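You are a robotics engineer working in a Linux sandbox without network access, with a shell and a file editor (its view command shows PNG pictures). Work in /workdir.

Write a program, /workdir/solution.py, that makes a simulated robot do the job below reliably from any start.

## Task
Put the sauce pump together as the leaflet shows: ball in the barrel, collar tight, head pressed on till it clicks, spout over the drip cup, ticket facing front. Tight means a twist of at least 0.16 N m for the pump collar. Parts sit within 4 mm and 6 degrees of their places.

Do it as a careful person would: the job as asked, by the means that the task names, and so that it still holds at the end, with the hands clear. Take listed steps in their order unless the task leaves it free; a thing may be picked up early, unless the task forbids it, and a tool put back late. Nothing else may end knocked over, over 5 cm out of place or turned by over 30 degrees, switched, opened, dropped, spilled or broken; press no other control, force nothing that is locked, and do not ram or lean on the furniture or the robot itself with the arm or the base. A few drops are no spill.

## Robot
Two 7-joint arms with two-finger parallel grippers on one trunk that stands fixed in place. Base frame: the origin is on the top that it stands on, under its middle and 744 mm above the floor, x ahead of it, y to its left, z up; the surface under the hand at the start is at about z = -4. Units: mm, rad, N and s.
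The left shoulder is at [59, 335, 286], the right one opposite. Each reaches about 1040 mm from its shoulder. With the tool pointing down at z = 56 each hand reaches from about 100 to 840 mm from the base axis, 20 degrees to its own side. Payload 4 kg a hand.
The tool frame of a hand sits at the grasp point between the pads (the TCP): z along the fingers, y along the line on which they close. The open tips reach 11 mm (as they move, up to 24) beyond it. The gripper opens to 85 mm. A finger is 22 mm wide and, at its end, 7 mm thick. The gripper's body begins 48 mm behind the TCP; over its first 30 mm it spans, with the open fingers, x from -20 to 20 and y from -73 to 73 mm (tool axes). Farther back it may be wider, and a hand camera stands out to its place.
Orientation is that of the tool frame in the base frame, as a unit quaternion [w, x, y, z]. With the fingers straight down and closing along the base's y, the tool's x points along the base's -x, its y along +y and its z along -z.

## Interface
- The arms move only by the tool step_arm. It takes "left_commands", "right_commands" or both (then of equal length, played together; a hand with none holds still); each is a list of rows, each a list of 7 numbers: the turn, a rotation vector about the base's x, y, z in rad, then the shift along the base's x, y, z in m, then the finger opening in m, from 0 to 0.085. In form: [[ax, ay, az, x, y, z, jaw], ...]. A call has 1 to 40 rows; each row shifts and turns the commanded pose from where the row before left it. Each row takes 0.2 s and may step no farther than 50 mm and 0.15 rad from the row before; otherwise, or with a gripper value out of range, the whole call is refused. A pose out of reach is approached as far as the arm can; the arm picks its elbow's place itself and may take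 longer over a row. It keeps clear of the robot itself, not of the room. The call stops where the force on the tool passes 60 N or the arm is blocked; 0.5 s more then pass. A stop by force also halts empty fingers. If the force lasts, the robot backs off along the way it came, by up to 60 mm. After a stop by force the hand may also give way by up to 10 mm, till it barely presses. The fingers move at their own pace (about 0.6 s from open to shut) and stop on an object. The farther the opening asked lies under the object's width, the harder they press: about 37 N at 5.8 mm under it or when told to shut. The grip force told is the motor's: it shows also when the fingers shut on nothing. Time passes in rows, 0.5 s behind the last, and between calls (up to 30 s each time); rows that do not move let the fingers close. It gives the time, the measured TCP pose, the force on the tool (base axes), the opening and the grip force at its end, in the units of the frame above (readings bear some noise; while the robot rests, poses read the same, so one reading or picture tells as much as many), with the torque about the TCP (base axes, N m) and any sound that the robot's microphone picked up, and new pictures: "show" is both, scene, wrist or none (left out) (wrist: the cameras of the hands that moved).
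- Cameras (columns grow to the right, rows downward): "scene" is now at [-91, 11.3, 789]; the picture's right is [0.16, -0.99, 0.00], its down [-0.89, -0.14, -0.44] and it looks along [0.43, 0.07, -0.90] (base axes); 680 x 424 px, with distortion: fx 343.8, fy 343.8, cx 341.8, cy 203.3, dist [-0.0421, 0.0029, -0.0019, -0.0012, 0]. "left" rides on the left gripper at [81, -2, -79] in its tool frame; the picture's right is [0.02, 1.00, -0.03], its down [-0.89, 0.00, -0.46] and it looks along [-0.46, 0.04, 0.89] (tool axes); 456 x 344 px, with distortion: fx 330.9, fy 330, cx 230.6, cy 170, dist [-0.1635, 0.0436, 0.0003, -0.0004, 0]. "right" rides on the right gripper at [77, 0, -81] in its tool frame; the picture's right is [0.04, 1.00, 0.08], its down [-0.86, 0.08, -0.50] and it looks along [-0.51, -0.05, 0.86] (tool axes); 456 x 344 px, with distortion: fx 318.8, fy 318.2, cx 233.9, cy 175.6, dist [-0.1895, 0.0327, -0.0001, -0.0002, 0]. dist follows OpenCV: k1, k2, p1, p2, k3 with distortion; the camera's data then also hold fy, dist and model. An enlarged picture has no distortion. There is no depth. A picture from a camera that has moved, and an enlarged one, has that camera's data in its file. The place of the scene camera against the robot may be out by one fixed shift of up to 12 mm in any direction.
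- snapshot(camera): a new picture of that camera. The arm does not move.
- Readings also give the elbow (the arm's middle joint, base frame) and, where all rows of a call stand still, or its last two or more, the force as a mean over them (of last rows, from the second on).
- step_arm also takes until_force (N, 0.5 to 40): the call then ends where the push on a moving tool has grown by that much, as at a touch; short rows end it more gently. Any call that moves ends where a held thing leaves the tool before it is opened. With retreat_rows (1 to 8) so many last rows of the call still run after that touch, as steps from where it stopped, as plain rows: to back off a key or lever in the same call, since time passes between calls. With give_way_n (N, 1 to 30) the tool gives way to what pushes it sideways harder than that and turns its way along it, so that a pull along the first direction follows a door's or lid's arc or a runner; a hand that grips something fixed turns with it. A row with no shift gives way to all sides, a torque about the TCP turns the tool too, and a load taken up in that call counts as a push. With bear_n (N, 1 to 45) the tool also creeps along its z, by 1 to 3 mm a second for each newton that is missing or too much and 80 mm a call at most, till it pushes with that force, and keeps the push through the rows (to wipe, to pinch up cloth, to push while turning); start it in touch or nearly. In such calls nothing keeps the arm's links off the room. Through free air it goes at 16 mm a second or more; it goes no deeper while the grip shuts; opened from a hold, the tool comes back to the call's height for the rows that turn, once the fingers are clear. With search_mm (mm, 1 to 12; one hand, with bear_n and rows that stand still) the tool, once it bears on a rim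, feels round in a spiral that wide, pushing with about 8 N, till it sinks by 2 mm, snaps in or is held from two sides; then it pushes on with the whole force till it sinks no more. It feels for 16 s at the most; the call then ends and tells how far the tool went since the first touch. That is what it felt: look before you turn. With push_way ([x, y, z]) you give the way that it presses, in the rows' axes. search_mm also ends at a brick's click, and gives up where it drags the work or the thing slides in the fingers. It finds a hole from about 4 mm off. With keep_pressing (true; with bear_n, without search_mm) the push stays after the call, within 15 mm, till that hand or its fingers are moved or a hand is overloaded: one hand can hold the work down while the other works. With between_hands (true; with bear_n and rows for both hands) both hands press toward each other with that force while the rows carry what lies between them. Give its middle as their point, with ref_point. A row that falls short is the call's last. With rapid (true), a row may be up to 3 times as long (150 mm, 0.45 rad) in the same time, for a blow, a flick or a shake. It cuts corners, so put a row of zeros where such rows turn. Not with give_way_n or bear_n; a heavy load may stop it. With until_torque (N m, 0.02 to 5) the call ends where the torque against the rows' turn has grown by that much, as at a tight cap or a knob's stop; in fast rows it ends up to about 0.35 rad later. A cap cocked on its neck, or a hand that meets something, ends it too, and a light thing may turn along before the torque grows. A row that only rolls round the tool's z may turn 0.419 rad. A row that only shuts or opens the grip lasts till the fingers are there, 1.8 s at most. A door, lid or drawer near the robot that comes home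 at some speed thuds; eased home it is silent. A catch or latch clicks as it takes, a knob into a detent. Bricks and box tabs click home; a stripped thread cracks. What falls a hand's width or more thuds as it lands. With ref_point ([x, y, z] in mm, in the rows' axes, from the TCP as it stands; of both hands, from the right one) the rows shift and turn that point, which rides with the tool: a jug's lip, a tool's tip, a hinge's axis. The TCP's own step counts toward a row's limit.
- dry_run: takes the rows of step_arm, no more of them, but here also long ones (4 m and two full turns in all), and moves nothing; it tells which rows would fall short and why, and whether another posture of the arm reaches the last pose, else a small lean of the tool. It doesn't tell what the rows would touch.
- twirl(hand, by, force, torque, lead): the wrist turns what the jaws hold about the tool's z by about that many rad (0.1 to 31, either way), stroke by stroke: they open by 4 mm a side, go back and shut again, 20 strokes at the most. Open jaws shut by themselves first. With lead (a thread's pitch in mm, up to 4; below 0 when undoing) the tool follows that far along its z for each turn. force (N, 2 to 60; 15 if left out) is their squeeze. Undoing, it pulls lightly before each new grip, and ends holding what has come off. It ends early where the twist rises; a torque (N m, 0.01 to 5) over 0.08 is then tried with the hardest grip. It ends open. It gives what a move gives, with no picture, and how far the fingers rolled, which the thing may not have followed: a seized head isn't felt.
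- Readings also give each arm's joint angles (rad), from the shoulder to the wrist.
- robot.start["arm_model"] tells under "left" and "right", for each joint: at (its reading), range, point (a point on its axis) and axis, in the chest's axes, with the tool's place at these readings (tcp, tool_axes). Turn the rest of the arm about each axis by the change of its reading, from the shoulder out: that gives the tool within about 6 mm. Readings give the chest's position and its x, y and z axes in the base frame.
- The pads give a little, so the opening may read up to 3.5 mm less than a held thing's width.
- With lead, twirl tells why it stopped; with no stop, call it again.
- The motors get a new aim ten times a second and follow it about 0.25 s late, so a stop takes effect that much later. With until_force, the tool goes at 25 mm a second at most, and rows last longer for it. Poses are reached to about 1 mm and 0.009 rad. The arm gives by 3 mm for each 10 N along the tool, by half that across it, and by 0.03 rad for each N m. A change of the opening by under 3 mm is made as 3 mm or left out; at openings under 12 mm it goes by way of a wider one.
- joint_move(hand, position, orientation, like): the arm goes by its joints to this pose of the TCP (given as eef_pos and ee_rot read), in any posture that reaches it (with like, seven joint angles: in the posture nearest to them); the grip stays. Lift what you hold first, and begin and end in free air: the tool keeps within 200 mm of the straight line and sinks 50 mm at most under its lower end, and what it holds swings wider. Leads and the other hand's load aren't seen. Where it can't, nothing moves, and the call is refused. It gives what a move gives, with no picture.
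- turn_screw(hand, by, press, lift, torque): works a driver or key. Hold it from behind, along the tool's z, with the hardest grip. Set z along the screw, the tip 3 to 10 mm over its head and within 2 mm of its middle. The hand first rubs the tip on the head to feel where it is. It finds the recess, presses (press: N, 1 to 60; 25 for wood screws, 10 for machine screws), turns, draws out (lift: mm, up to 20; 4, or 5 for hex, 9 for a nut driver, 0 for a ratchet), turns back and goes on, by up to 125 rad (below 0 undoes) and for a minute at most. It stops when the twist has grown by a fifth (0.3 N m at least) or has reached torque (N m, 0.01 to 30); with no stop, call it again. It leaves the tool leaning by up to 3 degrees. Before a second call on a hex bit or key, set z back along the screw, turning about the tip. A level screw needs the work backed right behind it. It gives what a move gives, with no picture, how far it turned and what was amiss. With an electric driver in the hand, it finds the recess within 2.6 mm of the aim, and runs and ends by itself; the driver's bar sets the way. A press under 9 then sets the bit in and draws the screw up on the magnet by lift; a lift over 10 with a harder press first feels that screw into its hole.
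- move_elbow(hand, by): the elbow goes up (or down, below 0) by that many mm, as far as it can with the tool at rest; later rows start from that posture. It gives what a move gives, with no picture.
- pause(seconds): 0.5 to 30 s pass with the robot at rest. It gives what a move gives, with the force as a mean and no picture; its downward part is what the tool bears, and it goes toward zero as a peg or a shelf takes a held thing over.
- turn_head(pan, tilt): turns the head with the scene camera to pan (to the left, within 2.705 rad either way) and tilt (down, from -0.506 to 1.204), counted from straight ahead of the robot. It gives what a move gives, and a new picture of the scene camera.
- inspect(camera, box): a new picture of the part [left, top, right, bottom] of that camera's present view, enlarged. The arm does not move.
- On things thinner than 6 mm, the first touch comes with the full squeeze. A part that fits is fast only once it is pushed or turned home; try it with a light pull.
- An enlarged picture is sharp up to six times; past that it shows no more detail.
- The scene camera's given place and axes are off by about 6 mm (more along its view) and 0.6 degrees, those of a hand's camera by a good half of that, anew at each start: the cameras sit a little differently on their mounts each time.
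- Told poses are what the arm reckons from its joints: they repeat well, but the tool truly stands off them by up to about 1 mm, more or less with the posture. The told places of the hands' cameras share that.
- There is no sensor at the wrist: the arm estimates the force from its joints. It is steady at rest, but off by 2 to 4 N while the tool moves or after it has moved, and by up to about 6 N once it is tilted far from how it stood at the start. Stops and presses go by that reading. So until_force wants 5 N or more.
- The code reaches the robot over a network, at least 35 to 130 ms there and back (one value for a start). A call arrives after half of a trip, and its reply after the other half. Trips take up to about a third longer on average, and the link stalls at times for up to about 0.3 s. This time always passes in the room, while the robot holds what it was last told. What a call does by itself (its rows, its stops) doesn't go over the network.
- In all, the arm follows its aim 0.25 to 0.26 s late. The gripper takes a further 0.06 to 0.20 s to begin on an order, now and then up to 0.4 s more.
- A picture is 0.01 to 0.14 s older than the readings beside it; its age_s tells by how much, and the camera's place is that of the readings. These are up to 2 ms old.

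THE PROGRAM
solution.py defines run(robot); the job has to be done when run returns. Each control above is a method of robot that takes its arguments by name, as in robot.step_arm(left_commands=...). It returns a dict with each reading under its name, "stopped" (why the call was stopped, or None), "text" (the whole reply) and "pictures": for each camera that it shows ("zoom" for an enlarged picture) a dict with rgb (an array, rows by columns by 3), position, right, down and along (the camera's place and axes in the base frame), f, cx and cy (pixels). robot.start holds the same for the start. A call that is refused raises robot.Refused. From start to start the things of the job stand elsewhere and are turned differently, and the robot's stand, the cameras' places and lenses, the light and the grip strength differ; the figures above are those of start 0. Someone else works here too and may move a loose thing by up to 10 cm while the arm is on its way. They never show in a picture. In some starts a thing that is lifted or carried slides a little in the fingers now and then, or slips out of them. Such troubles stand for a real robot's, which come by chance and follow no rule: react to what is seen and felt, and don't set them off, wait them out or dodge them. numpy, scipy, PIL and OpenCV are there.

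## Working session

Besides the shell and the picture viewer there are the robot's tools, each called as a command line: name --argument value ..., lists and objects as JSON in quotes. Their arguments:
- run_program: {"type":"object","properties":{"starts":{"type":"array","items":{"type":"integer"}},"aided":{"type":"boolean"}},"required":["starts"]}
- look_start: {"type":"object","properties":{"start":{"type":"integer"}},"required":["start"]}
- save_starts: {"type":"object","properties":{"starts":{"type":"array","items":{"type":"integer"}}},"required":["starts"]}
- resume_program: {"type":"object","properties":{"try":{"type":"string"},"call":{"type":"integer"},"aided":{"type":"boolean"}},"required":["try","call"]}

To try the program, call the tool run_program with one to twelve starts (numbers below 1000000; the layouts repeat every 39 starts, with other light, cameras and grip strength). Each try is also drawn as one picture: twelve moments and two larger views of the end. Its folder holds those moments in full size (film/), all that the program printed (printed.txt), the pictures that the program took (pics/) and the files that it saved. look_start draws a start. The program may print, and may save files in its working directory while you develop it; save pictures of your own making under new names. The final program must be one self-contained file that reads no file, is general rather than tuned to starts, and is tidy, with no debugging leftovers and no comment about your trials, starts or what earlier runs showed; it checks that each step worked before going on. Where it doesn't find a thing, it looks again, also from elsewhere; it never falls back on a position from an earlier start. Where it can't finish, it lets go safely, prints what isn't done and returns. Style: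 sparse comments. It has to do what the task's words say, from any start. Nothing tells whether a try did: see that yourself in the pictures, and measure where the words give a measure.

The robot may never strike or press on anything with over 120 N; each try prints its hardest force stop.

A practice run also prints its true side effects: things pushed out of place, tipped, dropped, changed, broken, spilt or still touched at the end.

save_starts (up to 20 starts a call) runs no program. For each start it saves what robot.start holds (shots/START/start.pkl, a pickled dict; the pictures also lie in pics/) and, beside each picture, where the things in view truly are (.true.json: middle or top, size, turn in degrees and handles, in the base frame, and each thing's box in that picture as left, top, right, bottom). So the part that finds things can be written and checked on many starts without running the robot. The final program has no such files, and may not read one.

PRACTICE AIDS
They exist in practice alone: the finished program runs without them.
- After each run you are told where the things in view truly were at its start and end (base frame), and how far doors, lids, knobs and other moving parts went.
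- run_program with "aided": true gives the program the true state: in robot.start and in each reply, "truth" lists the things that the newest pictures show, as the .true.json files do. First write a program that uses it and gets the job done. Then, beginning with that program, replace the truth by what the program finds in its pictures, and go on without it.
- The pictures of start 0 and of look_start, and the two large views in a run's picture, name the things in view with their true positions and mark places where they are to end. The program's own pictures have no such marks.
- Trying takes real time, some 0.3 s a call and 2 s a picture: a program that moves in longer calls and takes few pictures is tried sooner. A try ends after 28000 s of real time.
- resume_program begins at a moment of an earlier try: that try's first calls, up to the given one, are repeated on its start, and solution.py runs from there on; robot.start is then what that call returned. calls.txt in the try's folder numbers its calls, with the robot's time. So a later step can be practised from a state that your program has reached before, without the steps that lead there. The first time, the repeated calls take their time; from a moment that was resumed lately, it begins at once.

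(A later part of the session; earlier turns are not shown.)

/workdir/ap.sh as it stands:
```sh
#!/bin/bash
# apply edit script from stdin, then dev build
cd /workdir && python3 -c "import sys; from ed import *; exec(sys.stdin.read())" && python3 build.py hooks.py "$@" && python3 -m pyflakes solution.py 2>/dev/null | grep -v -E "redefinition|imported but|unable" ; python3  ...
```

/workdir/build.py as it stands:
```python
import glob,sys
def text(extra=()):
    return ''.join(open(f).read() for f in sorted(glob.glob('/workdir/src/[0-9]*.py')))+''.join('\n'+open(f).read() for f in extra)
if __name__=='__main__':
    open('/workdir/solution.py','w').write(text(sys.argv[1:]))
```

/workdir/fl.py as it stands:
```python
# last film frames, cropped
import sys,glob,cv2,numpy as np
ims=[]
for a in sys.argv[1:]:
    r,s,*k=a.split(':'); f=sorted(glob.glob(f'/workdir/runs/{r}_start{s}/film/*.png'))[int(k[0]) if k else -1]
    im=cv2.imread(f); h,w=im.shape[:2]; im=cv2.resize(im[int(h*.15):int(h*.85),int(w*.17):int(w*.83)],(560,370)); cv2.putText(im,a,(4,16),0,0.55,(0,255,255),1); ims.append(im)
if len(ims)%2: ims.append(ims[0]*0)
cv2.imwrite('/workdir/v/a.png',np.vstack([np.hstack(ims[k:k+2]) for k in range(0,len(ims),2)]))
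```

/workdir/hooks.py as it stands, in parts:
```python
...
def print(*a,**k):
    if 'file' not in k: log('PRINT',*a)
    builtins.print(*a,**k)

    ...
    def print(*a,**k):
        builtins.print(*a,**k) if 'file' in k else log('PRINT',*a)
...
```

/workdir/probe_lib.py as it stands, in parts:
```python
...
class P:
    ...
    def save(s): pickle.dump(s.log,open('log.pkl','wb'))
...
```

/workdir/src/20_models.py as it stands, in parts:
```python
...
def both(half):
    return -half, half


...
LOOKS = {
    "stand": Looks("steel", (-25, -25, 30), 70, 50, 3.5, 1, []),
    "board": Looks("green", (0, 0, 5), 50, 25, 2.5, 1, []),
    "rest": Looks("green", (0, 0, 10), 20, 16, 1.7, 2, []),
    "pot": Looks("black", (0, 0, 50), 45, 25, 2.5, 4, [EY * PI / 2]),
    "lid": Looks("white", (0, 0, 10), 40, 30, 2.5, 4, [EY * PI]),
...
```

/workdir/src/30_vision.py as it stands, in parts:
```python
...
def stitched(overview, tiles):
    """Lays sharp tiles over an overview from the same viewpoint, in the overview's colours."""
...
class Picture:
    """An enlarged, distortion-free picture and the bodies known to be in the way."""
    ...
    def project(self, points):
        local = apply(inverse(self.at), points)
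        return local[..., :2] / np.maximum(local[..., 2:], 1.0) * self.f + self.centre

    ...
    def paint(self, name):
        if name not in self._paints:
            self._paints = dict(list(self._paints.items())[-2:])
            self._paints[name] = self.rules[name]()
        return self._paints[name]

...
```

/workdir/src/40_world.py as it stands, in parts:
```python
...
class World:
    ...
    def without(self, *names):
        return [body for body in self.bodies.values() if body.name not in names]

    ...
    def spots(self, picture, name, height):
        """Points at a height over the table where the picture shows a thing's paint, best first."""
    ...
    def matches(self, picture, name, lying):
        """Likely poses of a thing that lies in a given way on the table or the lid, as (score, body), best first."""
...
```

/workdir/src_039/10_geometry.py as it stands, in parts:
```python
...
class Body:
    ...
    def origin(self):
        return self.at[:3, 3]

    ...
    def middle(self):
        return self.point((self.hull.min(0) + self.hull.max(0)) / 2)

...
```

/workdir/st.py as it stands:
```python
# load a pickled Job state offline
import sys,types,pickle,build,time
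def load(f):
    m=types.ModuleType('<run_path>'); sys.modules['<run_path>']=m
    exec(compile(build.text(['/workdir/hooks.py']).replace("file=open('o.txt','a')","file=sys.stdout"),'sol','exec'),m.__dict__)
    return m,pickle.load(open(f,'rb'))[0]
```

```bash
cd /workdir && cut -c1-200 runs/055_start97/o.txt | grep -v "plan barrel" | head -40; python3 fl.py 055:97
```

```text
[207 0s 3r] STEP barrel
[209 0s 4r] m1 barrel 0.27 s0.27/0.40@0.6 l0.24/0.37@0.5 at [277.1 132.7  72.8] tilt 0.6 err [-198.9  394.7   60.8]
[229 215s 29r] m2 barrel 0.08 s0.30/0.36@1.0 l0.02/0.03@1.0 r0.04/0.07@1.0 at [218.2 109.1 174.4] tilt 1.4 err [-257.8  371.1  162.4]
[232 215s 31r] m3 barrel 0.05 s0.32/0.34@1.0 l-0.00/-0.01@1.0 r0.00/0.05@1.0 at [148.9 107.7  67. ] tilt 0.9 err [-327.1  369.7   55. ]
[235 215s 33r] m4 barrel 0.11 s0.28/0.32@0.6 l0.20/0.22@0.6 r0.04/0.04@0.8 at [495.   66.5  66.6] tilt 0.9 err [ 19.  328.5  54.6]
[238 215s 61r] m5 barrel 0.74 s0.81/0.83@0.9 l0.67/0.77@1.0 r0.75/0.89@1.0 at [ 470.5 -262.6   16. ] tilt 86.3 err [-5.5 -0.6  4. ]
[238 215s 61r] miss barrel 490.9 -120.8 86.3
[251 215s 69r] m6 ball -0.00 s0.00/0.01@1.0 l-0.02/-0.03@0.6 r0.00/0.09@1.0 at [ 347.  -135.1    9.3] tilt 0.0 err [ 84.  -50.1   6.3]
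[256 244s 77r] m7 ball 0.00 s0.00/0.00@1.0 l0.00/0.01@1.0 r0.00/0.07@1.0 at [ 348.1 -134.1    9.1] tilt 0.0 err [ 85.1 -49.1   6.1]
[273 251s 93r] m8 ball 0.07 s0.21/0.35@0.7 l0.00/0.23@0.8 at [274.4 125.4 118.5] tilt 0.0 err [ 11.4 210.4 115.5]
[283 260s 102r] m9 ball 0.13 s0.39/0.46@0.5 l0.00/0.00@0.3 r0.00/0.00@0.2 at [355.8 -20.9   4.3] tilt 0.0 err [92.8 64.1  1.3]
[286 260s 104r] m10 ball 0.14 s0.00/0.00@0.0 l0.00/0.00@0.2 r0.41/0.52@0.3 at [172.6   2.4  -0.5] tilt 0.0 err [-90.4  87.4  -3.5]
[289 260s 106r] m11 ball 0.05 s0.00/0.00@0.2 l0.00/0.00@0.3 r0.35/0.44@0.4 at [160.4 174.8   0. ] tilt 0.0 err [-102.6  259.8   -3. ]
[308 274s 123r] m12 ball 0.36 s0.61/0.87@0.3 l0.34/0.48@0.4 r0.34/0.42@0.4 at [ 348.1 -160.8    2.4] tilt 0.0 err [ 85.1 -75.8  -0.6]
[313 280s 129r] m13 ball 0.18 s0.47/0.83@0.5 l0.16/0.28@0.5 r0.17/0.35@1.0 at [ 348.  -160.     3.9] tilt 0.0 err [ 85.  -75.    0.9]
[317 291s 141r] JOINT left [0.845, 0.353, 1.288, 1.302, -0.344, 1.728, -0.087]
[318 295s 143r] JOINT left [0.447, 0.222, 0.607, 1.288, -0.127, 1.67, -0.321]
[319 298s 146r] JOINT left [-0.07, 0.211, -0.087, 1.271, 0.019, 1.66, -0.475]
[329 303s 154r] m14 ball 0.02 s0.00/0.13@1.0 r0.00/0.14@0.8 at [348.9 -54.4   4.3] tilt 0.0 err [85.9 30.6  1.3]
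[340 312s 166r] m15 ball 0.58 s0.30/0.54@0.3 r0.60/0.93@1.0 at [261.6 -84.9   4.3] tilt 0.0 err [-1.4  0.1  1.3]
[347 324s 177r] m16 ball 0.61 l0.64/0.90@0.7 r0.56/0.87@1.0 at [262.5 -84.6   4.2] tilt 0.0 err [-0.5  0.4  1.2]
[349 324s 183r] m17 barrel 0.77 s0.81/0.83@0.9 r0.75/0.89@1.0 at [ 470.1 -262.6   16. ] tilt 86.2 err [-5.9 -0.6  4. ]
[349 324s 183r] PRINT Trouble with the barrel: no hand can get at the barrel.
[349 324s 183r] miss barrel 490.7 -120.7 86.2
[359 324s 194r] m18 barrel 0.78 s0.81/0.83@0.9 r0.75/0.89@1.0 at [ 470.  -262.6   16. ] tilt 86.2 err [-6.  -0.6  4. ]
[359 324s 194r] PRINT Trouble with the barrel: no hand can get at the barrel.
[359 324s 194r] miss barrel 490.6 -120.7 86.2
[369 324s 204r] m19 barrel 0.78 s0.82/0.84@0.9 r0.75/0.89@1.0 at [ 470.  -262.6   16. ] tilt 86.2 err [-6.  -0.6  4. ]
[369 324s 204r] PRINT Trouble with the barrel: no hand can get at the barrel.
[369 324s 204r] miss barrel 490.6 -120.7 86.2
[379 324s 215r] m20 barrel 0.77 s0.82/0.84@0.9 r0.74/0.89@1.0 at [ 470.  -262.6   16. ] tilt 86.2 err [-6.  -0.6  4. ]
[379 324s 215r] PRINT Trouble with the barrel: no hand can get at the barrel.
[379 324s 215r] FAIL barrel the barrel could not be put in its place
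[381 346s 222r] END maxrss 319 cpu 38
```

View /workdir/v/a.png

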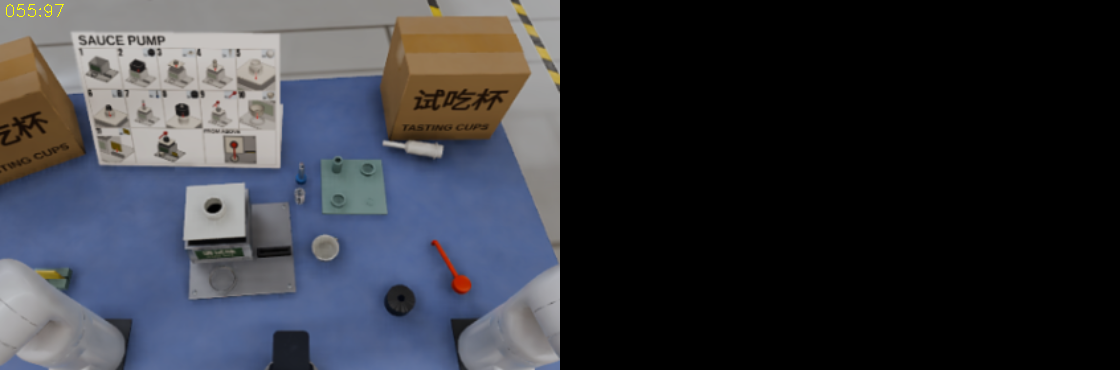

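```bash
cd /workdir && ./ap.sh <<'EOF'
sub('80','''([0], both(0.45))):''','''([0], both(0.4), both(0.7))):''')
EOF
```

```text
(no output)
```

resume_program --try "040_start97" --call 207 --aided true

```text
start 97: the program ran to its end; ended at 467 s after 230 calls; force stops 0; side effects: none; picture: runs/056_start97/film.png
truly, at the start (base frame, mm): square sauce pot middle [356.0, 499.0, 46.0], turned -153.0 degrees; sauce pot lid middle [205.0, 279.0, 11.0], turned -61.0 degrees; pump barrel middle [426.0, -112.0, 65.0], turned 159.0 degrees; valve ball middle [347.0, -133.0, 9.0], turned 66.0 degrees; pump spring middle [355.0, -18.0, 14.0], turned 153.0 degrees; pump plunger middle [401.0, -21.0, 30.0], turned -53.0 degrees; drip cup middle [243.0, -65.0, 9.0], turned -54.0 degrees; oyster sauce ticket middle [185.0, 445.0, 24.0], turned 91.0 degrees; pump collar middle [144.0, -192.0, 12.0], turned 13.0 degrees; pump head middle [209.0, -293.0, 10.0], turned 111.0 degrees; leaflet middle [524.0, 216.0, 120.0], turned -91.0 degrees; draining board middle [386.0, -129.0, 18.0], turned -91.0 degrees; tasting cups carton middle [586.0, -330.0, 102.0], turned -89.0 degrees; tasting cups carton middle [494.0, 588.0, 102.0], turned -65.0 degrees; ticket rest middle [185.0, 445.0, 4.0], turned -89.0 degrees
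truly, at the end (base frame, mm): square sauce pot middle [277.0, 132.0, 52.0], turned -86.0 degrees; sauce pot lid middle [277.0, 133.0, 109.0], turned -86.0 degrees; pump barrel middle [277.0, 133.0, 75.0], turned 49.0 degrees; pump spring middle [355.0, -18.0, 14.0], turned 153.0 degrees; pump plunger middle [401.0, -21.0, 30.0], turned -53.0 degrees; drip cup middle [242.0, -64.0, 9.0], turned -53.0 degrees; oyster sauce ticket middle [185.0, 445.0, 24.0], turned 91.0 degrees; pump collar middle [144.0, -192.0, 12.0], turned 13.0 degrees; pump head middle [209.0, -293.0, 10.0], turned 111.0 degrees; tasting cups carton middle [494.0, 588.0, 102.0], turned -65.0 degrees; ticket rest middle [185.0, 445.0, 4.0], turned -89.0 degrees
```

resume_program --try "040_start92" --call 447 --aided true

```text
start 92: the program ran to its end; ended at 551 s after 23 calls; force stops 0; side effects: none; picture: runs/057_start92/film.png
truly, at the start (base frame, mm): square sauce pot middle [471.0, 461.0, 42.0], turned 2.0 degrees; sauce pot lid middle [327.0, 324.0, 7.0], turned -172.0 degrees; pump barrel middle [411.0, -74.0, 61.0], turned -145.0 degrees; valve ball middle [368.0, -147.0, 5.0], turned -68.0 degrees; pump spring middle [495.0, 11.0, 10.0], turned 70.0 degrees; pump plunger middle [460.0, -214.0, 1.0], turned -127.0 degrees; drip cup middle [196.0, -164.0, 5.0], turned 130.0 degrees; oyster sauce ticket middle [209.0, 407.0, 20.0], turned 87.0 degrees; pump collar middle [169.0, 29.0, 8.0], turned 36.0 degrees; pump head middle [293.0, -290.0, 6.0], turned -95.0 degrees; draining board middle [390.0, -103.0, 14.0], turned -68.0 degrees; leaflet middle [645.0, 145.0, 119.0], turned -84.0 degrees; ticket rest middle [209.0, 407.0, 0.0], turned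 -93.0 degrees; tasting cups carton middle [622.0, -347.0, 99.0], turned -55.0 degrees
truly, at the end (base frame, mm): square sauce pot middle [379.0, 132.0, 47.0], turned -91.0 degrees; sauce pot lid middle [379.0, 132.0, 105.0], turned 178.0 degrees; pump barrel middle [379.0, 131.0, 71.0], turned 132.0 degrees; pump spring middle [378.0, 132.0, 98.0], turned 36.0 degrees; pump plunger middle [379.0, 131.0, 147.0], turned 161.0 degrees; drip cup middle [196.0, -164.0, 5.0], turned 130.0 degrees; oyster sauce ticket middle [209.0, 407.0, 20.0], turned 87.0 degrees; pump collar middle [379.0, 132.0, 122.0], turned 152.0 degrees; pump head middle [293.0, -290.0, 6.0], turned -95.0 degrees; ticket rest middle [209.0, 407.0, 0.0], turned -93.0 degrees
```

resume_program --try "040_start94" --call 268 --aided true

```text
start 94: the program ran to its end; ended at 766 s after 280 calls; force stops 0; side effects: pump lid was dropped, not set down; picture: runs/058_start94/film.png
truly, at the start (base frame, mm): square sauce pot middle [305.0, 122.0, 42.0], turned -56.0 degrees; sauce pot lid middle [-11.0, 137.0, 6.0], turned 69.0 degrees; pump barrel middle [376.0, -289.0, 62.0], turned -131.0 degrees; pump spring middle [92.0, -159.0, 9.0], turned 142.0 degrees; pump plunger middle [286.0, -133.0, 31.0], turned 57.0 degrees; drip cup middle [155.0, -274.0, 5.0], turned -99.0 degrees; oyster sauce ticket middle [243.0, 287.0, 20.0], turned 48.0 degrees; pump collar middle [154.0, -375.0, 7.0], turned -6.0 degrees; pump head middle [251.0, -462.0, 5.0], turned -79.0 degrees; tasting cups carton middle [498.0, -541.0, 92.0], turned -119.0 degrees; leaflet middle [559.0, -15.0, 119.0], turned -99.0 degrees; draining board middle [326.0, -342.0, 14.0], turned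 -82.0 degrees
truly, at the end (base frame, mm): square sauce pot middle [304.0, -58.0, 48.0], turned -4.0 degrees; sauce pot lid middle [303.0, -59.0, 106.0], turned 86.0 degrees; pump barrel middle [303.0, -59.0, 72.0], turned 150.0 degrees; pump spring middle [284.0, -97.0, 112.0], turned 124.0 degrees; pump plunger middle [286.0, -133.0, 31.0], turned 57.0 degrees; drip cup middle [155.0, -274.0, 5.0], turned -99.0 degrees; oyster sauce ticket middle [243.0, 287.0, 20.0], turned 48.0 degrees; pump collar middle [154.0, -375.0, 7.0], turned -6.0 degrees; pump head middle [251.0, -462.0, 5.0], turned -79.0 degrees; tasting cups carton middle [498.0, -541.0, 92.0], turned -119.0 degrees; child shirts carton middle [521.0, 742.0, 90.0], turned -96.0 degrees; draining board middle [326.0, -342.0, 14.0], turned -82.0 degrees
```

resume_program --try "040_start87" --call 1036 --aided true

```text
start 87: the program ran to its end; ended at 1379 s after 85 calls; force stops 0; side effects: none; picture: runs/059_start87/film.png
truly, at the start (base frame, mm): square sauce pot middle [366.0, 277.0, 40.0], turned -2.0 degrees; sauce pot lid middle [142.0, 156.0, 5.0], turned -61.0 degrees; pump barrel middle [419.0, -107.0, 59.0], turned -118.0 degrees; valve ball middle [341.0, -199.0, 3.0], turned -19.0 degrees; pump spring middle [381.0, -108.0, 13.0], turned 167.0 degrees; pump plunger middle [174.0, 16.0, 24.0], turned 167.0 degrees; drip cup middle [222.0, -214.0, 4.0], turned -99.0 degrees; oyster sauce ticket middle [319.0, 478.0, 18.0], turned 87.0 degrees; pump collar middle [174.0, -143.0, 6.0], turned -96.0 degrees; pump head middle [340.0, -325.0, 4.0], turned -73.0 degrees; leaflet middle [584.0, 34.0, 131.0], turned -91.0 degrees; tasting cups carton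 middle [628.0, -346.0, 96.0], turned -91.0 degrees; draining board middle [378.0, -152.0, 13.0], turned -95.0 degrees
truly, at the end (base frame, mm): square sauce pot middle [353.0, 119.0, 46.0], turned 0.0 degrees; sauce pot lid middle [353.0, 119.0, 103.0], turned -90.0 degrees; pump barrel middle [354.0, 119.0, 69.0], turned -120.0 degrees; pump spring middle [355.0, 119.0, 96.0], turned -122.0 degrees; pump plunger middle [350.0, 119.0, 147.0], turned 160.0 degrees; drip cup middle [262.0, 116.0, 9.0], turned -121.0 degrees; oyster sauce ticket middle [310.0, 20.0, 20.0], turned -88.0 degrees; pump collar middle [353.0, 119.0, 121.0], turned 39.0 degrees; pump head middle [306.0, 122.0, 176.0], turned -94.0 degrees; ticket rest middle [318.0, 478.0, -1.0], turned -93.0 degrees
  return _methods._mean(a, axis=axis, dtype=dtype,
  ret = ret.dtype.type(ret / rcount)
```

```bash
cd /workdir && cut -c1-200 runs/058_start94/o.txt | head -50; python3 fl.py 058:94
```

```text
[268 0s 282r] STEP spring
[290 326s 318r] settle s1 9cpu 2
[292 326s 325r] m1 spring 0.16 s0.52/0.73@0.6 r0.08/0.25@0.7 at [ 283.6 -316.4    4.5] tilt 145.4 err [  -0.4 -219.4 -107.5]
[301 346s 333r] m2 spring 0.23 s0.22/0.41@0.6 r0.18/0.46@0.5 at [ 282.8 -310.4    2.4] tilt 2.0 err [  -1.2 -213.4 -109.6]
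[304 346s 335r] m3 spring 0.17 s0.17/0.36@0.7 l0.00/0.01@0.1 r0.14/0.35@0.6 at [ 365.2 -362.7    4.7] tilt 3.1 err [  81.2 -265.7 -107.3]
[306 346s 350r] settle s2 10cpu 2
[308 346s 359r] m4 spring 0.34 s0.43/0.68@0.4 r0.26/0.57@0.3 at [ 284.5 -320.7   -5.8] tilt 30.4 err [   0.5 -223.7 -117.8]
[311 346s 378r] settle s3 17cpu 3
[314 346s 393r] m5 spring 0.23 s0.27/0.43@1.0 l0.00/0.05@0.3 r0.22/0.34@0.7 at [ 362.1 -361.2   19.2] tilt 140.8 err [  78.1 -264.2  -92.8]
[325 388s 412r] settle s4 5cpu 2
[327 388s 418r] m6 spring -0.00 s0.00/0.20@0.4 l0.00/0.01@1.0 at [-122.3  535.4  -90. ] tilt 79.5 err [-406.3  632.4 -202. ]
[339 402s 430r] m7 spring 0.08 s-0.02/-0.08@0.7 l0.00/0.00@0.0 r0.20/0.50@0.7 at [ 283.2 -323.1    4.1] tilt 3.0 err [  -0.8 -226.1 -107.9]
[342 402s 449r] settle s5 14cpu 3
[344 402s 462r] m8 spring 0.26 s0.24/0.44@0.3 r0.22/0.52@0.3 at [ 285.6 -307.6   -8. ] tilt 31.2 err [   1.6 -210.6 -120. ]
[347 402s 480r] settle s6 17cpu 3
[350 402s 496r] m9 spring 0.25 s0.18/0.34@0.5 l0.00/0.00@0.0 r0.30/0.54@0.5 at [ 371.  -369.1   -2.2] tilt 149.7 err [  87.  -272.1 -114.2]
[361 445s 519r] settle s7 9cpu 2
[363 445s 529r] m10 spring 0.13 s0.09/0.28@0.5 r0.21/0.32@0.3 at [191.5  -2.7 -12. ] tilt 41.7 err [ -92.5   94.3 -124. ]
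[375 464s 541r] m11 spring 0.07 s-0.03/-0.11@0.7 l0.00/0.00@0.0 r0.20/0.47@0.7 at [ 288.7 -319.2    6. ] tilt 3.2 err [   4.7 -222.2 -106. ]
[378 464s 544r] m12 spring 0.10 s0.01/0.03@1.0 l0.00/0.05@0.6 r0.26/0.58@0.9 at [ 371.5 -376.5   15.1] tilt 2.9 err [  87.5 -279.5  -96.9]
[381 464s 563r] settle s8 13cpu 3
[383 464s 575r] m13 spring 0.20 s0.16/0.31@0.4 r0.18/0.55@0.4 at [ 277.6 -312.9   -5.6] tilt 29.4 err [  -6.4 -215.9 -117.6]
[386 464s 595r] settle s9 17cpu 3
[389 464s 610r] m14 spring 0.14 s-0.01/-0.06@1.0 l0.00/0.34@0.7 r0.37/0.71@1.0 at [ 372.  -377.3   29. ] tilt 18.5 err [  88.  -280.3  -83. ]
[408 516s 657r] settle s10 18cpu 3
[411 516s 673r] m15 spring 0.28 s0.40/0.67@0.2 l0.19/0.64@0.2 r0.28/0.53@0.2 at [ 286.4 -321.6  -11.5] tilt 157.7 err [   2.4 -224.6 -123.5]
[411 516s 673r] PRINT Trouble with the spring: the spring is nowhere to be seen.
[438 559s 707r] m16 spring 0.16 s0.12/0.24@0.7 r0.16/0.44@0.7 at [ 284.  -308.3    5. ] tilt 0.7 err [  -0.  -211.3 -107. ]
[440 559s 724r] settle s11 12cpu 2
[442 559s 735r] m17 spring 0.34 s0.47/0.68@0.4 r0.26/0.55@0.4 at [ 285.5 -319.4   -4.1] tilt 151.5 err [   1.5 -222.4 -116.1]
[445 559s 756r] settle s12 19cpu 3
[448 559s 774r] m18 spring 0.27 s0.44/0.62@0.9 l0.00/0.00@0.2 r0.19/0.33@0.7 at [ 363.1 -366.4   13.2] tilt 141.8 err [  79.1 -269.4  -98.8]
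[469 612s 799r] m19 spring 0.07 s-0.02/-0.06@0.7 l0.00/0.00@0.0 r0.16/0.45@0.7 at [ 282.7 -323.     5.4] tilt 2.5 err [  -1.3 -226.  -106.6]
[472 612s 819r] settle s13 15cpu 3
[474 612s 832r] m20 spring 0.25 s0.35/0.68@0.2 r0.18/0.53@0.2 at [ 289.9 -318.3  -12.1] tilt 22.0 err [   5.9 -221.3 -124.1]
[477 612s 853r] settle s14 19cpu 3
[480 612s 871r] m21 spring 0.26 s0.18/0.36@0.5 l0.00/0.00@0.0 r0.31/0.58@0.5 at [ 371.2 -368.1   -2.1] tilt 32.8 err [  87.2 -271.1 -114.1]
[491 657s 894r] settle s15 9cpu 2
[493 657s 903r] m22 spring 0.12 s0.10/0.24@0.5 r0.23/0.38@0.3 at [191.7  -2.4 -11.1] tilt 140.3 err [ -92.3   94.6 -123.1]
[505 676s 915r] m23 spring 0.10 s-0.01/-0.03@1.0 l0.00/0.08@0.6 r0.27/0.58@0.9 at [ 373.1 -375.5   15. ] tilt 2.9 err [  89.1 -278.5  -97. ]
[508 676s 918r] m24 spring 0.06 s-0.02/-0.08@0.7 l0.00/0.00@0.0 r0.18/0.42@0.6 at [ 287.4 -318.6    4.2] tilt 2.7 err [   3.4 -221.6 -107.8]
[511 676s 941r] settle s16 18cpu 3
[514 676s 958r] m25 spring 0.12 s-0.00/-0.01@1.0 l0.00/0.12@0.5 r0.29/0.60@1.0 at [ 370.6 -373.8   20.1] tilt 18.9 err [  86.6 -276.8  -91.9]
[517 676s 975r] settle s17 16cpu 3
[519 676s 989r] m26 spring 0.17 s0.14/0.30@0.4 r0.13/0.47@0.4 at [ 279.6 -309.7   -5.8] tilt 151.4 err [  -4.4 -212.7 -117.8]
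[538 732s 1015r] m27 spring 0.05 s0.05/0.14@0.9 l0.16/0.49@0.9 r0.00/0.02@1.0 at [ 282.6 -308.8   15. ] tilt 1.0 err [  -1.4 -211.8  -97. ]
[541 732s 1040r] settle s18 18cpu 3
[544 732s 1057r] m28 spring 0.26 s0.41/0.63@0.3 l0.25/0.65@0.3 r0.18/0.34@0.3 at [ 285.9 -320.    -9.8] tilt 20.8 err [   1.9 -223.  -121.8]
[544 732s 1057r] PRINT Trouble with the spring: the spring is nowhere to be seen.
[544 732s 1057r] FAIL spring the spring could not be put in its place
```

View /workdir/v/a.png

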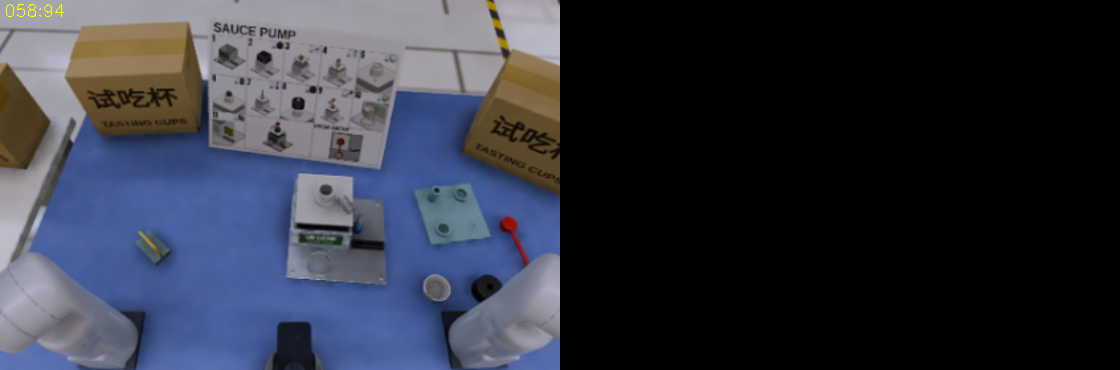

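```bash
cd /workdir && sed -n 1,215p src/30*; ls runs/058_start94/pics | head -60 | tr '\n' ' '
```

```text
# ---------------------------------------------------------------- pictures and model fitting

class Lens:
    """One of the robot's cameras, with the correction found for its told pose and its colour casts so far."""

    def __init__(self, name, data):
        self.name, self.data, self.fix, self.casts = name, data, HERE, []
        self.size = np.array(data["rgb"].shape[1::-1])

    def pixels(self, at, points):
        """Pixels of points in the plain, distorted picture taken from the pose at."""
        local = apply(inverse(at), points)
        flat = local[:, :2] / np.maximum(local[:, 2:], 1.0)
        flat *= np.minimum(1, 1.4 / np.maximum(norm(flat), 1e-6))[:, None]
        data, square = self.data, np.sum(flat ** 2, 1, keepdims=True)
        k1, k2 = data.get("dist", (0, 0))[:2]
        bent = flat * (1 + k1 * square + k2 * square ** 2)
        return bent * (data["f"], data.get("fy", data["f"])) + (data["cx"], data["cy"])

    def covers(self, at, points, border=4):
        pixels = self.pixels(at, points)
        return np.all((pixels > border) & (pixels < self.size - border), 1)


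def told_pose(data):
    axes = np.column_stack([data["right"], data["down"], data["along"]])
    return pose(data["position"], Rotation.from_matrix(axes).as_matrix())


def stitched(overview, tiles):
    """Lays sharp tiles over an overview from the same viewpoint, in the overview's colours."""
    gain = np.median([tile["f"] for tile in tiles]) / overview["f"]
    image = cv2.resize(overview["rgb"], None, fx=gain, fy=gain, interpolation=cv2.INTER_CUBIC)
    whole = dict(overview, rgb=image, **{key: overview[key] * gain for key in ("f", "cx", "cy")})
    for tile in tiles:
        scale = whole["f"] / tile["f"]
        corner = np.array([whole[key] - scale * tile[key] for key in ("cx", "cy")])
        low = np.maximum(corner + 2, 0).astype(int)
        high = np.minimum(corner + scale * np.array(tile["rgb"].shape[1::-1]) - 1, image.shape[1::-1]).astype(int)
        warp = np.c_[scale * np.eye(2), corner - low + (scale - 1) / 2]
        sharp = cv2.warpAffine(tile["rgb"], warp, (high - low).tolist(), flags=cv2.INTER_CUBIC)
        patch = image[low[1]:high[1], low[0]:high[0]]
        wanted, present = (cv2.blur(part.astype(np.float32), (121, 121)) + 1 for part in (patch, sharp))
        patch[:] = np.clip(sharp * wanted / present + 0.5, 0, 255)
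    return whole


def sample(image, pixels):
    flat = pixels.reshape(len(pixels), -1, 2).astype(np.float32)
    values = cv2.remap(image, flat, None, cv2.INTER_LINEAR, borderMode=cv2.BORDER_REPLICATE)
    return values.reshape(pixels.shape[:-1] + image.shape[2:]).astype(np.float32)


def slopes(planes, smoothing, blur):
    """The local means of the products xx, xy and yy of the slopes in some image planes."""
    sums = np.zeros((3, *planes[0].shape), np.float32)
    for plane in planes:
        plane = cv2.GaussianBlur(plane.astype(np.float32), (0, 0), smoothing)
        gx, gy = (cv2.Sobel(plane, cv2.CV_32F, dx, 1 - dx, scale=1 / 8) for dx in (1, 0))
        for total, a, b in zip(sums, (gx, gx, gy), (gx, gy, gy)):
            cv2.accumulateProduct(a, b, total)
    for total in sums:
        cv2.GaussianBlur(total / len(planes), (0, 0), blur, total)
    return sums


def edge_field(image, blur, floor=2.0):
    """Edge direction as a doubled-angle vector whose length tends to 1 on clear edges, packed in bytes."""
    xx, xy, yy = slopes(cv2.split(image), 0.8, blur)
    total = (xx + yy + floor ** 2 / max(blur, 1)) / 127
    return cv2.merge([(part / total + 128.5).astype(np.uint8) for part in (xx - yy, 2 * xy)])


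def doubled(normals):
    return np.c_[normals[:, 0] ** 2 - normals[:, 1] ** 2, 2 * normals[:, 0] * normals[:, 1]]


def ramp(values, zero, one):
    return np.clip((values - zero) / (one - zero), 0, 1)


def speckle(light, density):
    """How much the brightness changes each mm, in the direction where it changes least."""
    xx, xy, yy = slopes([light], max(0.7 * density - 0.6, 0.1), 1.5 * density)
    return np.sqrt(np.abs((xx + yy) / 2 - np.hypot((xx - yy) / 2, xy))) * float(density)


def paint_rules(image, density, casts):
    """For each paint, a function that maps how well each pixel matches it.

    Colours are taken relative to the blue table and to the grey things in the same picture.
    """
    red, green, blue = (np.log(cv2.GaussianBlur(plane + np.float32(8), (0, 0), 0.8)) for plane in cv2.split(image))
    warm, tint, light = red - blue, green - (red + blue) / 2, (red + green + blue) / 3

    def typical(values, where, otherwise):
        values = values[::4, ::4][where[::4, ::4]]
        return float(np.median(values)) if len(values) > 50 else otherwise

    table = warm < -0.2
    light -= typical(light, table, light.mean())
    grey = (np.abs(warm - 0.07) < 0.15) & (np.abs(tint) < 0.09) & (light > 0)
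    casts.append((typical(warm, grey, 0.05), typical(tint, grey, 0.0), typical(warm, table, -0.42)))
    usual = np.median(casts, 0)
    cast = np.clip(casts[-1], usual - (0.04, 0.01, 1), usual + (0.04, 0.01, 0.1))
    warm -= cast[0]
    tint -= cast[1]
    blueness = float(cast[2] - cast[0])
    cool = warm / blueness

    def slope():
        return tint / np.maximum(warm, 0.1)

    return {
        "table": lambda: ramp(cool, 0.5, 0.7) * ramp(cool, 2.0, 1.6) * ramp(light, -1.1, -0.7),
        "white": lambda: ramp(np.abs(cool + 0.15), 0.65, 0.4) * ramp(tint + 0.1 * cool, 0.08, 0.04) * ramp(light, -0.7, -0.25),
        "paper": lambda: ramp(np.abs(cool), 0.4, 0.2),
        "steel": lambda: ramp(np.abs(cool - 0.1), 0.55, 0.3) * ramp(tint, 0.08, 0.04) * ramp(light, -1.2, -0.7),
        "black": lambda: ramp(light, -0.15, -0.6) * ramp(warm, 0.4, 0.2),
        "blue": lambda: ramp(warm - max(blueness, -0.7), -0.1, -0.3),
        "green": lambda: ramp(np.abs(cool - 0.45), 0.42, 0.25) * ramp(tint, 0.03, 0.07),
        "brown": lambda: ramp(warm, 0.2, 0.4) * ramp(np.abs(slope() - 0.12), 0.22, 0.15),
        "yellow": lambda: ramp(warm, 0.15, 0.35) * ramp(slope(), 0.22, 0.3),
        "red": lambda: ramp(warm, 0.25, 0.5) * ramp(slope() - 0.08 * warm, -0.05, -0.12),
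        "mirror": lambda: np.full_like(light, 0.7),
        "chrome": lambda: ramp(cool, 1.1, 0.7) * ramp(speckle(light, density), 0.02, 0.07),
        "wire": lambda: ramp(np.abs(cool), 1.0, 0.6) * ramp(speckle(light, density), 0.015, 0.045) * ramp(light, -1, -0.6),
    }


class Picture:
    """An enlarged, distortion-free picture and the bodies known to be in the way."""

    def __init__(self, data, lens, robot=(), subjects=None, focus=None):
        self.image = data["rgb"]
        self.size = np.array(self.image.shape[1::-1])
        self.f, self.centre = data["f"], np.array([data["cx"], data["cy"]]) - 0.5
        self.told, self.lens = told_pose(data), lens
        self.offset, self.slack = np.zeros(3), 1.0
        self.robot, self.screens = list(robot), list(robot)
        self.subjects, self._fields, self._paints = subjects, {}, {}
        self.focus = self.on_level(self.size / 2, 0) if focus is None else focus

    @property
    def at(self):
        return shifted(self.told @ self.lens.fix, self.offset)

    @property
    def eye(self):
        return self.at[:3, 3]

    def project(self, points):
        local = apply(inverse(self.at), points)
        return local[..., :2] / np.maximum(local[..., 2:], 1.0) * self.f + self.centre

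    def rays(self, pixels):
        flat = (np.asarray(pixels) - self.centre) / self.f
        return unit(np.concatenate([flat, np.ones_like(flat[..., :1])], -1)) @ self.at[:3, :3].T

    def on_level(self, pixels, z):
        ways = self.rays(pixels)
        return self.eye + ways * (z - self.eye[2]) / np.minimum(ways[..., 2:], -0.05)

    def inside(self, pixels, border=3):
        return np.all((pixels > border) & (pixels < self.size - 1 - border), -1)

    def density(self, point):
        """Pixels per mm at a point."""
        return self.f / max(apply(inverse(self.at), point)[2], 1.0)

    def alignment(self, pixels, normals, blur):
        """How well the picture's edges follow an outline. Each column of pixels is one place for it."""
        blur = 2 ** (round(2 * np.log2(max(blur, 0.7))) / 2)
        if blur not in self._fields:
            self._fields[blur] = edge_field(self.image, blur)
        return np.einsum("psk,pk->s", sample(self._fields[blur], pixels) - 128, doubled(normals)) / (127 * len(pixels))

    @cached_property
    def rules(self):
        return paint_rules(self.image, self.density(self.focus), self.lens.casts)

    def paint(self, name):
        if name not in self._paints:
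            self._paints = dict(list(self._paints.items())[-2:])
            self._paints[name] = self.rules[name]()
        return self._paints[name]

    def shows(self, body):
        return self.subjects is None or body.name in self.subjects

    def others(self, body):
        return [b for b in self.screens if b.name != body.name]

    def outline(self, body, berth=0.0):
        """Visible edge points of a body, berth mm clear of what stands before it, with pixels and normals."""
        points, ways = body.edges(self.eye)
        pixels = self.project(points)
        along = self.project(points + 0.1 * ways) - pixels
        keep = self.inside(pixels) & (norm(along) > 0.02 * self.density(points.mean(0)))
        keep[keep] = in_sight(points[keep], self.eye, [body] + self.others(body))
        aside = berth * unit(np.cross(ways, points - self.eye))
        for beside in (points + aside, points - aside) if berth else ():
            keep[keep] = in_sight(beside[keep], self.eye, self.others(body), 8)
        return points[keep], pixels[keep], unit(along[keep])[:, ::-1] * (1, -1)

    def patches(self, body):
        """Pixels at which a body should show, and its paints there."""
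        corners = self.project(body.corners)
        low, high = np.maximum(corners.min(0), 0), np.minimum(corners.max(0), self.size - 1)
        pixels = low + np.stack(np.meshgrid(*[np.linspace(0.02, 0.98, 22)] * 2), -1).reshape(-1, 2) * (high - low)
        ways = self.rays(pixels)
        hits = body.hits(self.eye, ways)
        keep = self.inside(pixels, 0) & (hits.min(0) < ray_lengths(self.others(body), self.eye, ways))
        return pixels[keep], np.array([s.paint for s in body.solids])[hits.argmin(0)[keep]]

308_zoom.json 308_zoom.png 311_zoom.json 311_zoom.png 312_zoom.json 312_zoom.png 313_zoom.json 313_zoom.png 314_zoom.json 314_zoom.png 315_zoom.json 315_zoom.png 316_zoom.json 316_zoom.png 317_zoom.json 317_zoom.png 318_zoom.json 318_zoom.png 319_zoom.json 319_zoom.png 320_zoom.json 320_zoom.png 321_zoom.json 321_zoom.png 322_zoom.json 322_zoom.png 323_zoom.json 323_zoom.png 324_zoom.json 324_zoom.png 326_zoom.json 326_zoom.png 327_zoom.json 327_zoom.png 328_zoom.json 328_zoom.png 331_zoom.json 331_zoom.png 332_zoom.json 332_zoom.png 333_zoom.json 333_zoom.png 334_zoom.json 334_zoom.png 335_zoom.json 335_zoom.png 336_zoom.json 336_zoom.png 337_zoom.json 337_zoom.png 338_zoom.json 338_zoom.png 340_zoom.json 340_zoom.png 341_zoom.json 341_zoom.png 342_zoom.json 342_zoom.png 343_zoom.json 343_zoom.png 
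```

```bash
cd /workdir && sed -n 215,380p src/30*; cat > t39.py <<'EOF'
from st import *
import numpy as np, itertools, json, glob, cv2
from PIL import Image
m,j=load('runs/058_start94/state_268.pkl')
def rd(n):
    d=json.load(open(f'runs/058_start94/pics/{n}_zoom.json')); d['rgb']=np.array(Image.open(f'runs/058_start94/pics/{n}_zoom.png').convert('RGB')); return d
ds=[rd(n) for n in range(311,325)]
for d in ds: print(d['rgb'].shape,round(d['f']),np.round(d['position']))
EOF
python3 t39.py
```

```text
    def best_shift(self, body, span, blur, coloured=0.0):
        """The picture shift within span mm that matches the body best, and its score with colours given a weight."""
        points, pixels, normals = self.outline(body)
        if len(points) < 12:
            return np.zeros(2), 0.0
        density, skip = self.density(points.mean(0)), len(points) // 150 + 1
        step = max(blur * density, 1.0)
        run = steps(span * density, step)
        shifts = np.stack(np.meshgrid(run, run), -1).reshape(-1, 2)
        scores = self.alignment(pixels[::skip, None] + shifts, normals[::skip], 0.7 * step)
        if coloured:
            pixels, paints = self.patches(body)
            matches = [sample(self.paint(paint), pixels[paints == paint][::2, None] + shifts)
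                       for paint in self.rules if paint in paints]
            scores *= 1 + coloured * (np.vstack(matches).mean(0) - 1) if matches else 0
        return shifts[scores.argmax()], scores.max()

    def blank(self, image, body, grow=0):
        """Zeroes the pixels of an image that a body covers."""
        for solid in body.solids:
            points = body.point(apply(solid.at, solid.skin(40)))
            points = points[apply(inverse(self.at), points)[:, 2] > 40]
            if len(points):
                hull = cv2.convexHull(self.project(points).astype(np.int32))
                cv2.fillConvexPoly(image, hull, 0)
                cv2.polylines(image, [hull], True, 0, 1 + 2 * grow)

    def share_seen(self, body):
        points = body.edges(self.eye)[0]
        return len(self.outline(body)[0]) / max(in_sight(points, self.eye, [body]).sum(), 1)

    def score(self, body, blur=0.6, coloured=0.0):
        return self.best_shift(body, 0, blur, coloured)[1]

    def edge_offsets(self, pixels, normals, width):
        """Distance along each normal to the likeliest edge within about width pixels."""
        half = int(np.ceil(2 * width)) + 4
        run = np.arange(-half, half + 1)
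        along = normals[:, ::-1] * (1, -1)
        spots = (pixels[:, None, None] + run[:, None, None] * normals[:, None, None]
                 + np.array([-2.0, -1, 0, 1, 2])[:, None] * along[:, None, None])
        profile = sample(self.image, spots).mean(2)
        slope = 2 * (profile[:, 3:-1] - profile[:, 1:-3]) + profile[:, 4:] - profile[:, :-4]
        slope = norm(slope) / (8 * np.sqrt(3))
        before, peak, after, run = slope[:, :-2], slope[:, 1:-1], slope[:, 2:], run[3:-3]
        strength = peak ** 2 / (peak ** 2 + 2.5 ** 2)
        merit = strength * peak ** 0.3 * np.exp(-0.5 * (run / width) ** 2)
        merit *= (peak >= before) & (peak > after)
        best = np.arange(len(pixels)), merit.argmax(1)
        curve = np.maximum(2 * peak[best] - before[best] - after[best], 1e-6)
        offsets = run[best[1]] + np.clip(0.5 * (after[best] - before[best]) / curve, -0.5, 0.5)
        return offsets, strength[best] * (merit[best] > 0)

    def leverage(self, points, pixels, normals):
        """Pixels moved along the normals for each mm that the points move."""
        depth = apply(inverse(self.at), points)[:, 2:]
        sideways = np.sum((pixels - self.centre) * normals, 1, keepdims=True)
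        return np.c_[self.f * normals, -sideways] / depth @ self.at[:3, :3].T


def steps(half, step):
    return np.arange(-int(half / step), int(half / step) + 1) * step


def weights_of(pictures, body):
    weights = np.array([picture.share_seen(body) ** 2 * min(picture.density(body.middle), 4) for picture in pictures])
    return weights / max(weights.sum(), 1e-6)


def best_place(pictures, body, frame, spans, twist, step=1.25):
    """Tries shifts along a frame's axes and turns about one of them, for the best outline in all pictures."""
    lever = norm(np.cross(apply(inverse(frame), body.corners), unit(twist))).max()
    turns = steps(norm(twist), 1.5 * step / max(lever, 1))
    shifts = np.array(list(itertools.product(*(steps(span, step) for span in spans)))) @ frame[:3, :3].T
    bodies = [body.moved(frame @ pose(R=turn(unit(twist) * angle)) @ inverse(frame) @ body.at) for angle in turns]
    scores = -0.2 * np.abs(turns)[:, None] - 0.005 * norm(shifts)
    for picture, weight in zip(pictures, weights_of(pictures, body)):
        blur = 0.6 * step * picture.density(body.middle)
        for row, turned in zip(scores, bodies) if weight > 0.02 else ():
            points, _, normals = (values[::len(values) // 90 + 1] for values in picture.outline(turned))
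            if len(points) >= 12:
                row += weight * picture.alignment(picture.project(points[:, None] + shifts), normals, blur)
    row, column = np.unravel_index(scores.argmax(), scores.shape)
    return body.moved(shifted(bodies[row].at, shifts[column]))


class Estimate:
    """A body being fitted. Shift and twist tell how far it may be off along and about the frame's axes."""

    def __init__(self, body, shift, twist, size=0.004, frame=None):
        self.prior = self.body = body
        self.frame = pose(body.origin) if frame is None else frame
        self.spread = np.r_[np.ones(3) * shift, np.ones(3) * twist, size] + 1e-5

    def set(self, values):
        change = self.frame @ pose(values[:3], turn(values[3:6])) @ inverse(self.frame)
        grown = self.prior.resized(self.prior.scale * (1 + values[6]), self.frame[:3, 3])
        self.body = grown.moved(change @ grown.at)

    def columns(self, points, leverage):
        axes, pivot = self.frame[:3, :3], apply(self.body.at @ inverse(self.prior.at), self.frame[:3, 3])
        growth = np.sum(leverage * (points - pivot), 1)
        return np.c_[leverage @ axes, np.cross(points - pivot, leverage) @ axes, growth]


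def fit(pictures, estimates, span=4.0, width=1.5, finest=0.3, lenses=()):
    """Moves the estimates, and corrects the given lenses, till outlines lie on the pictures' edges.

    Outlines are first shifted as a whole by up to span mm; single edges are sought within width mm.
    """
    spreads = ([e.spread for e in estimates] + [np.repeat([6, 0.01], 3)] * len(lenses)
               + [np.full(3, p.slack) for p in pictures])
    ends = np.cumsum([len(spread) for spread in spreads])
    slots = {id(thing): slice(end - len(spread), end)
             for thing, spread, end in zip([*estimates, *lenses, *pictures], spreads, ends)}
    stiffness, values = np.concatenate(spreads) ** -2.0, np.zeros(ends[-1])
    for lens in lenses:
        values[slots[id(lens)]] = np.r_[lens.fix[:3, 3], rotvec_of(lens.fix[:3, :3])]
    for picture in pictures:
        values[slots[id(picture)]] = picture.offset
    for span, width in zip((span, span / 3, 0, 0, 0, 0), np.geomspace(width, finest, 6)):
        rows, offsets, weights = [np.zeros((0, len(values)))], [[]], [[]]
        fitted = [e.body for e in estimates]
        for picture in pictures:
            picture.screens = [b for b in picture.screens if b.name not in [f.name for f in fitted]] + fitted
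        for picture, estimate in itertools.product(pictures, estimates):
            points, pixels, normals = picture.outline(estimate.body, 1.5 * width) if picture.shows(estimate.body) else [()] * 3
            if len(points) < 12:
                continue
            density = picture.density(points.mean(0))
            loose = span and estimate.spread[:3].max() > 1 or span and lenses
            shift, score = picture.best_shift(estimate.body, span, width / 2) if loose else (np.zeros(2), 1)
            offset, strength = picture.edge_offsets(pixels + shift, normals, max(width * density, 1.0))
            leverage, row = picture.leverage(points, pixels, normals), np.zeros((len(points), len(values)))
            row[:, slots[id(estimate)]] = estimate.columns(points, leverage)
            row[:, slots[id(picture)]] = -leverage
            if picture.lens in lenses:
                moment, axes = np.cross(points - picture.eye, leverage), picture.at[:3, :3]
                row[:, slots[id(picture.lens)]] = -np.c_[leverage @ axes, moment @ axes]
            noise = np.hypot(0.4, 0.15 * density)
            rows.append(row / noise)
            offsets.append((offset + normals @ shift) / noise)
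            weights.append(strength * min(1, 60 / len(points)) * np.clip(3 * score - 0.5, 0, 1))
        rows, offsets, weights = np.vstack(rows), np.concatenate(offsets), np.concatenate(weights)
        step = np.zeros(len(values))
        for softness in np.array((20, 8, 3, 1.5, 1) if span else (1.5, 1, 1)) * 3.5 * width:
            trust = weights / (1 + ((offsets - rows @ step) / softness) ** 2)
            step = np.linalg.solve(rows.T @ (rows * trust[:, None]) + np.diag(stiffness),
                                   rows.T @ (trust * offsets) - stiffness * values)
        values += step
        for estimate in estimates:
            estimate.set(values[slots[id(estimate)]])
        for lens in lenses:
            lens.fix = pose(values[slots[id(lens)]][:3], turn(values[slots[id(lens)]][3:]))
        for picture in pictures:
            picture.offset = values[slots[id(picture)]].copy()
    return [e.body for e in estimates]


(423, 680, 3) 966 [-82.  -0. 796.]
(423, 680, 3) 984 [-82.  -0. 796.]
(423, 680, 3) 981 [-82.  -0. 796.]
(423, 680, 3) 959 [-82.  -0. 796.]
(423, 680, 3) 1042 [-82.  -0. 796.]
(423, 680, 3) 1053 [-82.  -0. 796.]
(423, 680, 3) 1051 [-82.  -0. 796.]
(423, 680, 3) 1039 [-82.  -0. 796.]
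(423, 680, 3) 976 [-82.  -0. 796.]
(423, 680, 3) 993 [-82.  -0. 796.]
(423, 680, 3) 990 [-82.  -0. 796.]
(423, 680, 3) 969 [-82.  -0. 796.]
(423, 680, 3) 337 [-82.  -0. 796.]
(423, 680, 3) 1959 [-82.  -0. 796.]
```

```bash
cd /workdir && cat >> t39.py <<'EOF'
data=m.stitched(ds[12],ds[:12])
p=m.Picture(data,j.rig.scene,j.rig.fixtures)
p.screens=p.robot+j.world.without('spring')
c=p.project(np.array([284,-97,112.]))
x,y=c.astype(int)
a=data['rgb'][y-100:y+100,x-130:x+130]; b=p.paint('wire')[y-100:y+100,x-130:x+130]
Image.fromarray(np.hstack([a,np.dstack([(b*255).astype(np.uint8)]*3)])).resize((1040,400)).save('v/a.png')
lid=j.world['lid']; print(lid.foot,lid.origin,lid.reach,j.world.table)
for ly in [0*m.EZ]+m.LOOKS['spring'].lying:
    print([(round(s,2),b.middle.round()) for s,b in j.world.matches(p,'spring',ly)])
EOF
python3 t39.py | tail -3
```

```text
7.711102507418971 [302.1 -59.2  92.2] 81.02790349346468 -6.948070444963059
[]
[(np.float64(0.1), array([ 282., -312.,    6.])), (np.float64(0.1), array([ 365., -369.,    6.])), (np.float64(0.03), array([ 335., -182.,    5.]))]
```

View /workdir/v/a.png

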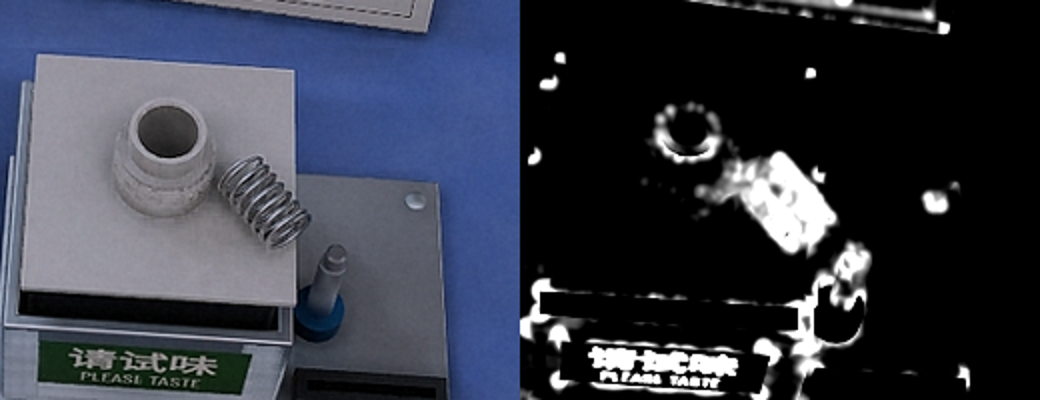

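```bash
cd /workdir && ./ap.sh <<'EOF'
sub('40','''        if lid and lid.foot > self.table + 50:
            high = self.spots(picture, name, height + lid.foot + 9 - self.table)
''','''        if lid and lid.origin[2] > self.table + 50:
            high = self.spots(picture, name, height + lid.origin[2] + 9 - self.table)
''')
EOF
python3 t39.py | tail -2
```

```text
[]
[(np.float64(0.42), array([ 284., -100.,  111.])), (np.float64(0.17), array([ 272., -107.,  111.])), (np.float64(0.1), array([ 365., -369.,    6.]))]
```

resume_program --try "040_start94" --call 268 --aided true

```text
start 94: the program ran to its end; ended at 674 s after 249 calls; force stops 0; side effects: pump lid was dropped, not set down; picture: runs/060_start94/film.png
truly, at the start (base frame, mm): square sauce pot middle [305.0, 122.0, 42.0], turned -56.0 degrees; sauce pot lid middle [-11.0, 137.0, 6.0], turned 69.0 degrees; pump barrel middle [376.0, -289.0, 62.0], turned -131.0 degrees; pump spring middle [92.0, -159.0, 9.0], turned 142.0 degrees; pump plunger middle [286.0, -133.0, 31.0], turned 57.0 degrees; drip cup middle [155.0, -274.0, 5.0], turned -99.0 degrees; oyster sauce ticket middle [243.0, 287.0, 20.0], turned 48.0 degrees; pump collar middle [154.0, -375.0, 7.0], turned -6.0 degrees; pump head middle [251.0, -462.0, 5.0], turned -79.0 degrees; tasting cups carton middle [498.0, -541.0, 92.0], turned -119.0 degrees; leaflet middle [559.0, -15.0, 119.0], turned -99.0 degrees; draining board middle [326.0, -342.0, 14.0], turned -82.0 degrees
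truly, at the end (base frame, mm): square sauce pot middle [304.0, -58.0, 48.0], turned -4.0 degrees; sauce pot lid middle [303.0, -59.0, 106.0], turned 86.0 degrees; pump barrel middle [303.0, -59.0, 72.0], turned 150.0 degrees; valve ball middle [303.0, -58.0, 74.0], turned -93.0 degrees; pump spring middle [304.0, -58.0, 100.0], turned 51.0 degrees; pump plunger middle [286.0, -133.0, 31.0], turned 57.0 degrees; drip cup middle [155.0, -274.0, 5.0], turned -99.0 degrees; oyster sauce ticket middle [243.0, 287.0, 20.0], turned 48.0 degrees; pump collar middle [154.0, -375.0, 7.0], turned -6.0 degrees; pump head middle [251.0, -462.0, 5.0], turned -79.0 degrees; tasting cups carton middle [498.0, -541.0, 92.0], turned -119.0 degrees; child shirts carton middle [521.0, 742.0, 90.0], turned -96.0 degrees; draining board middle [326.0, -342.0, 14.0], turned -82.0 degrees
```

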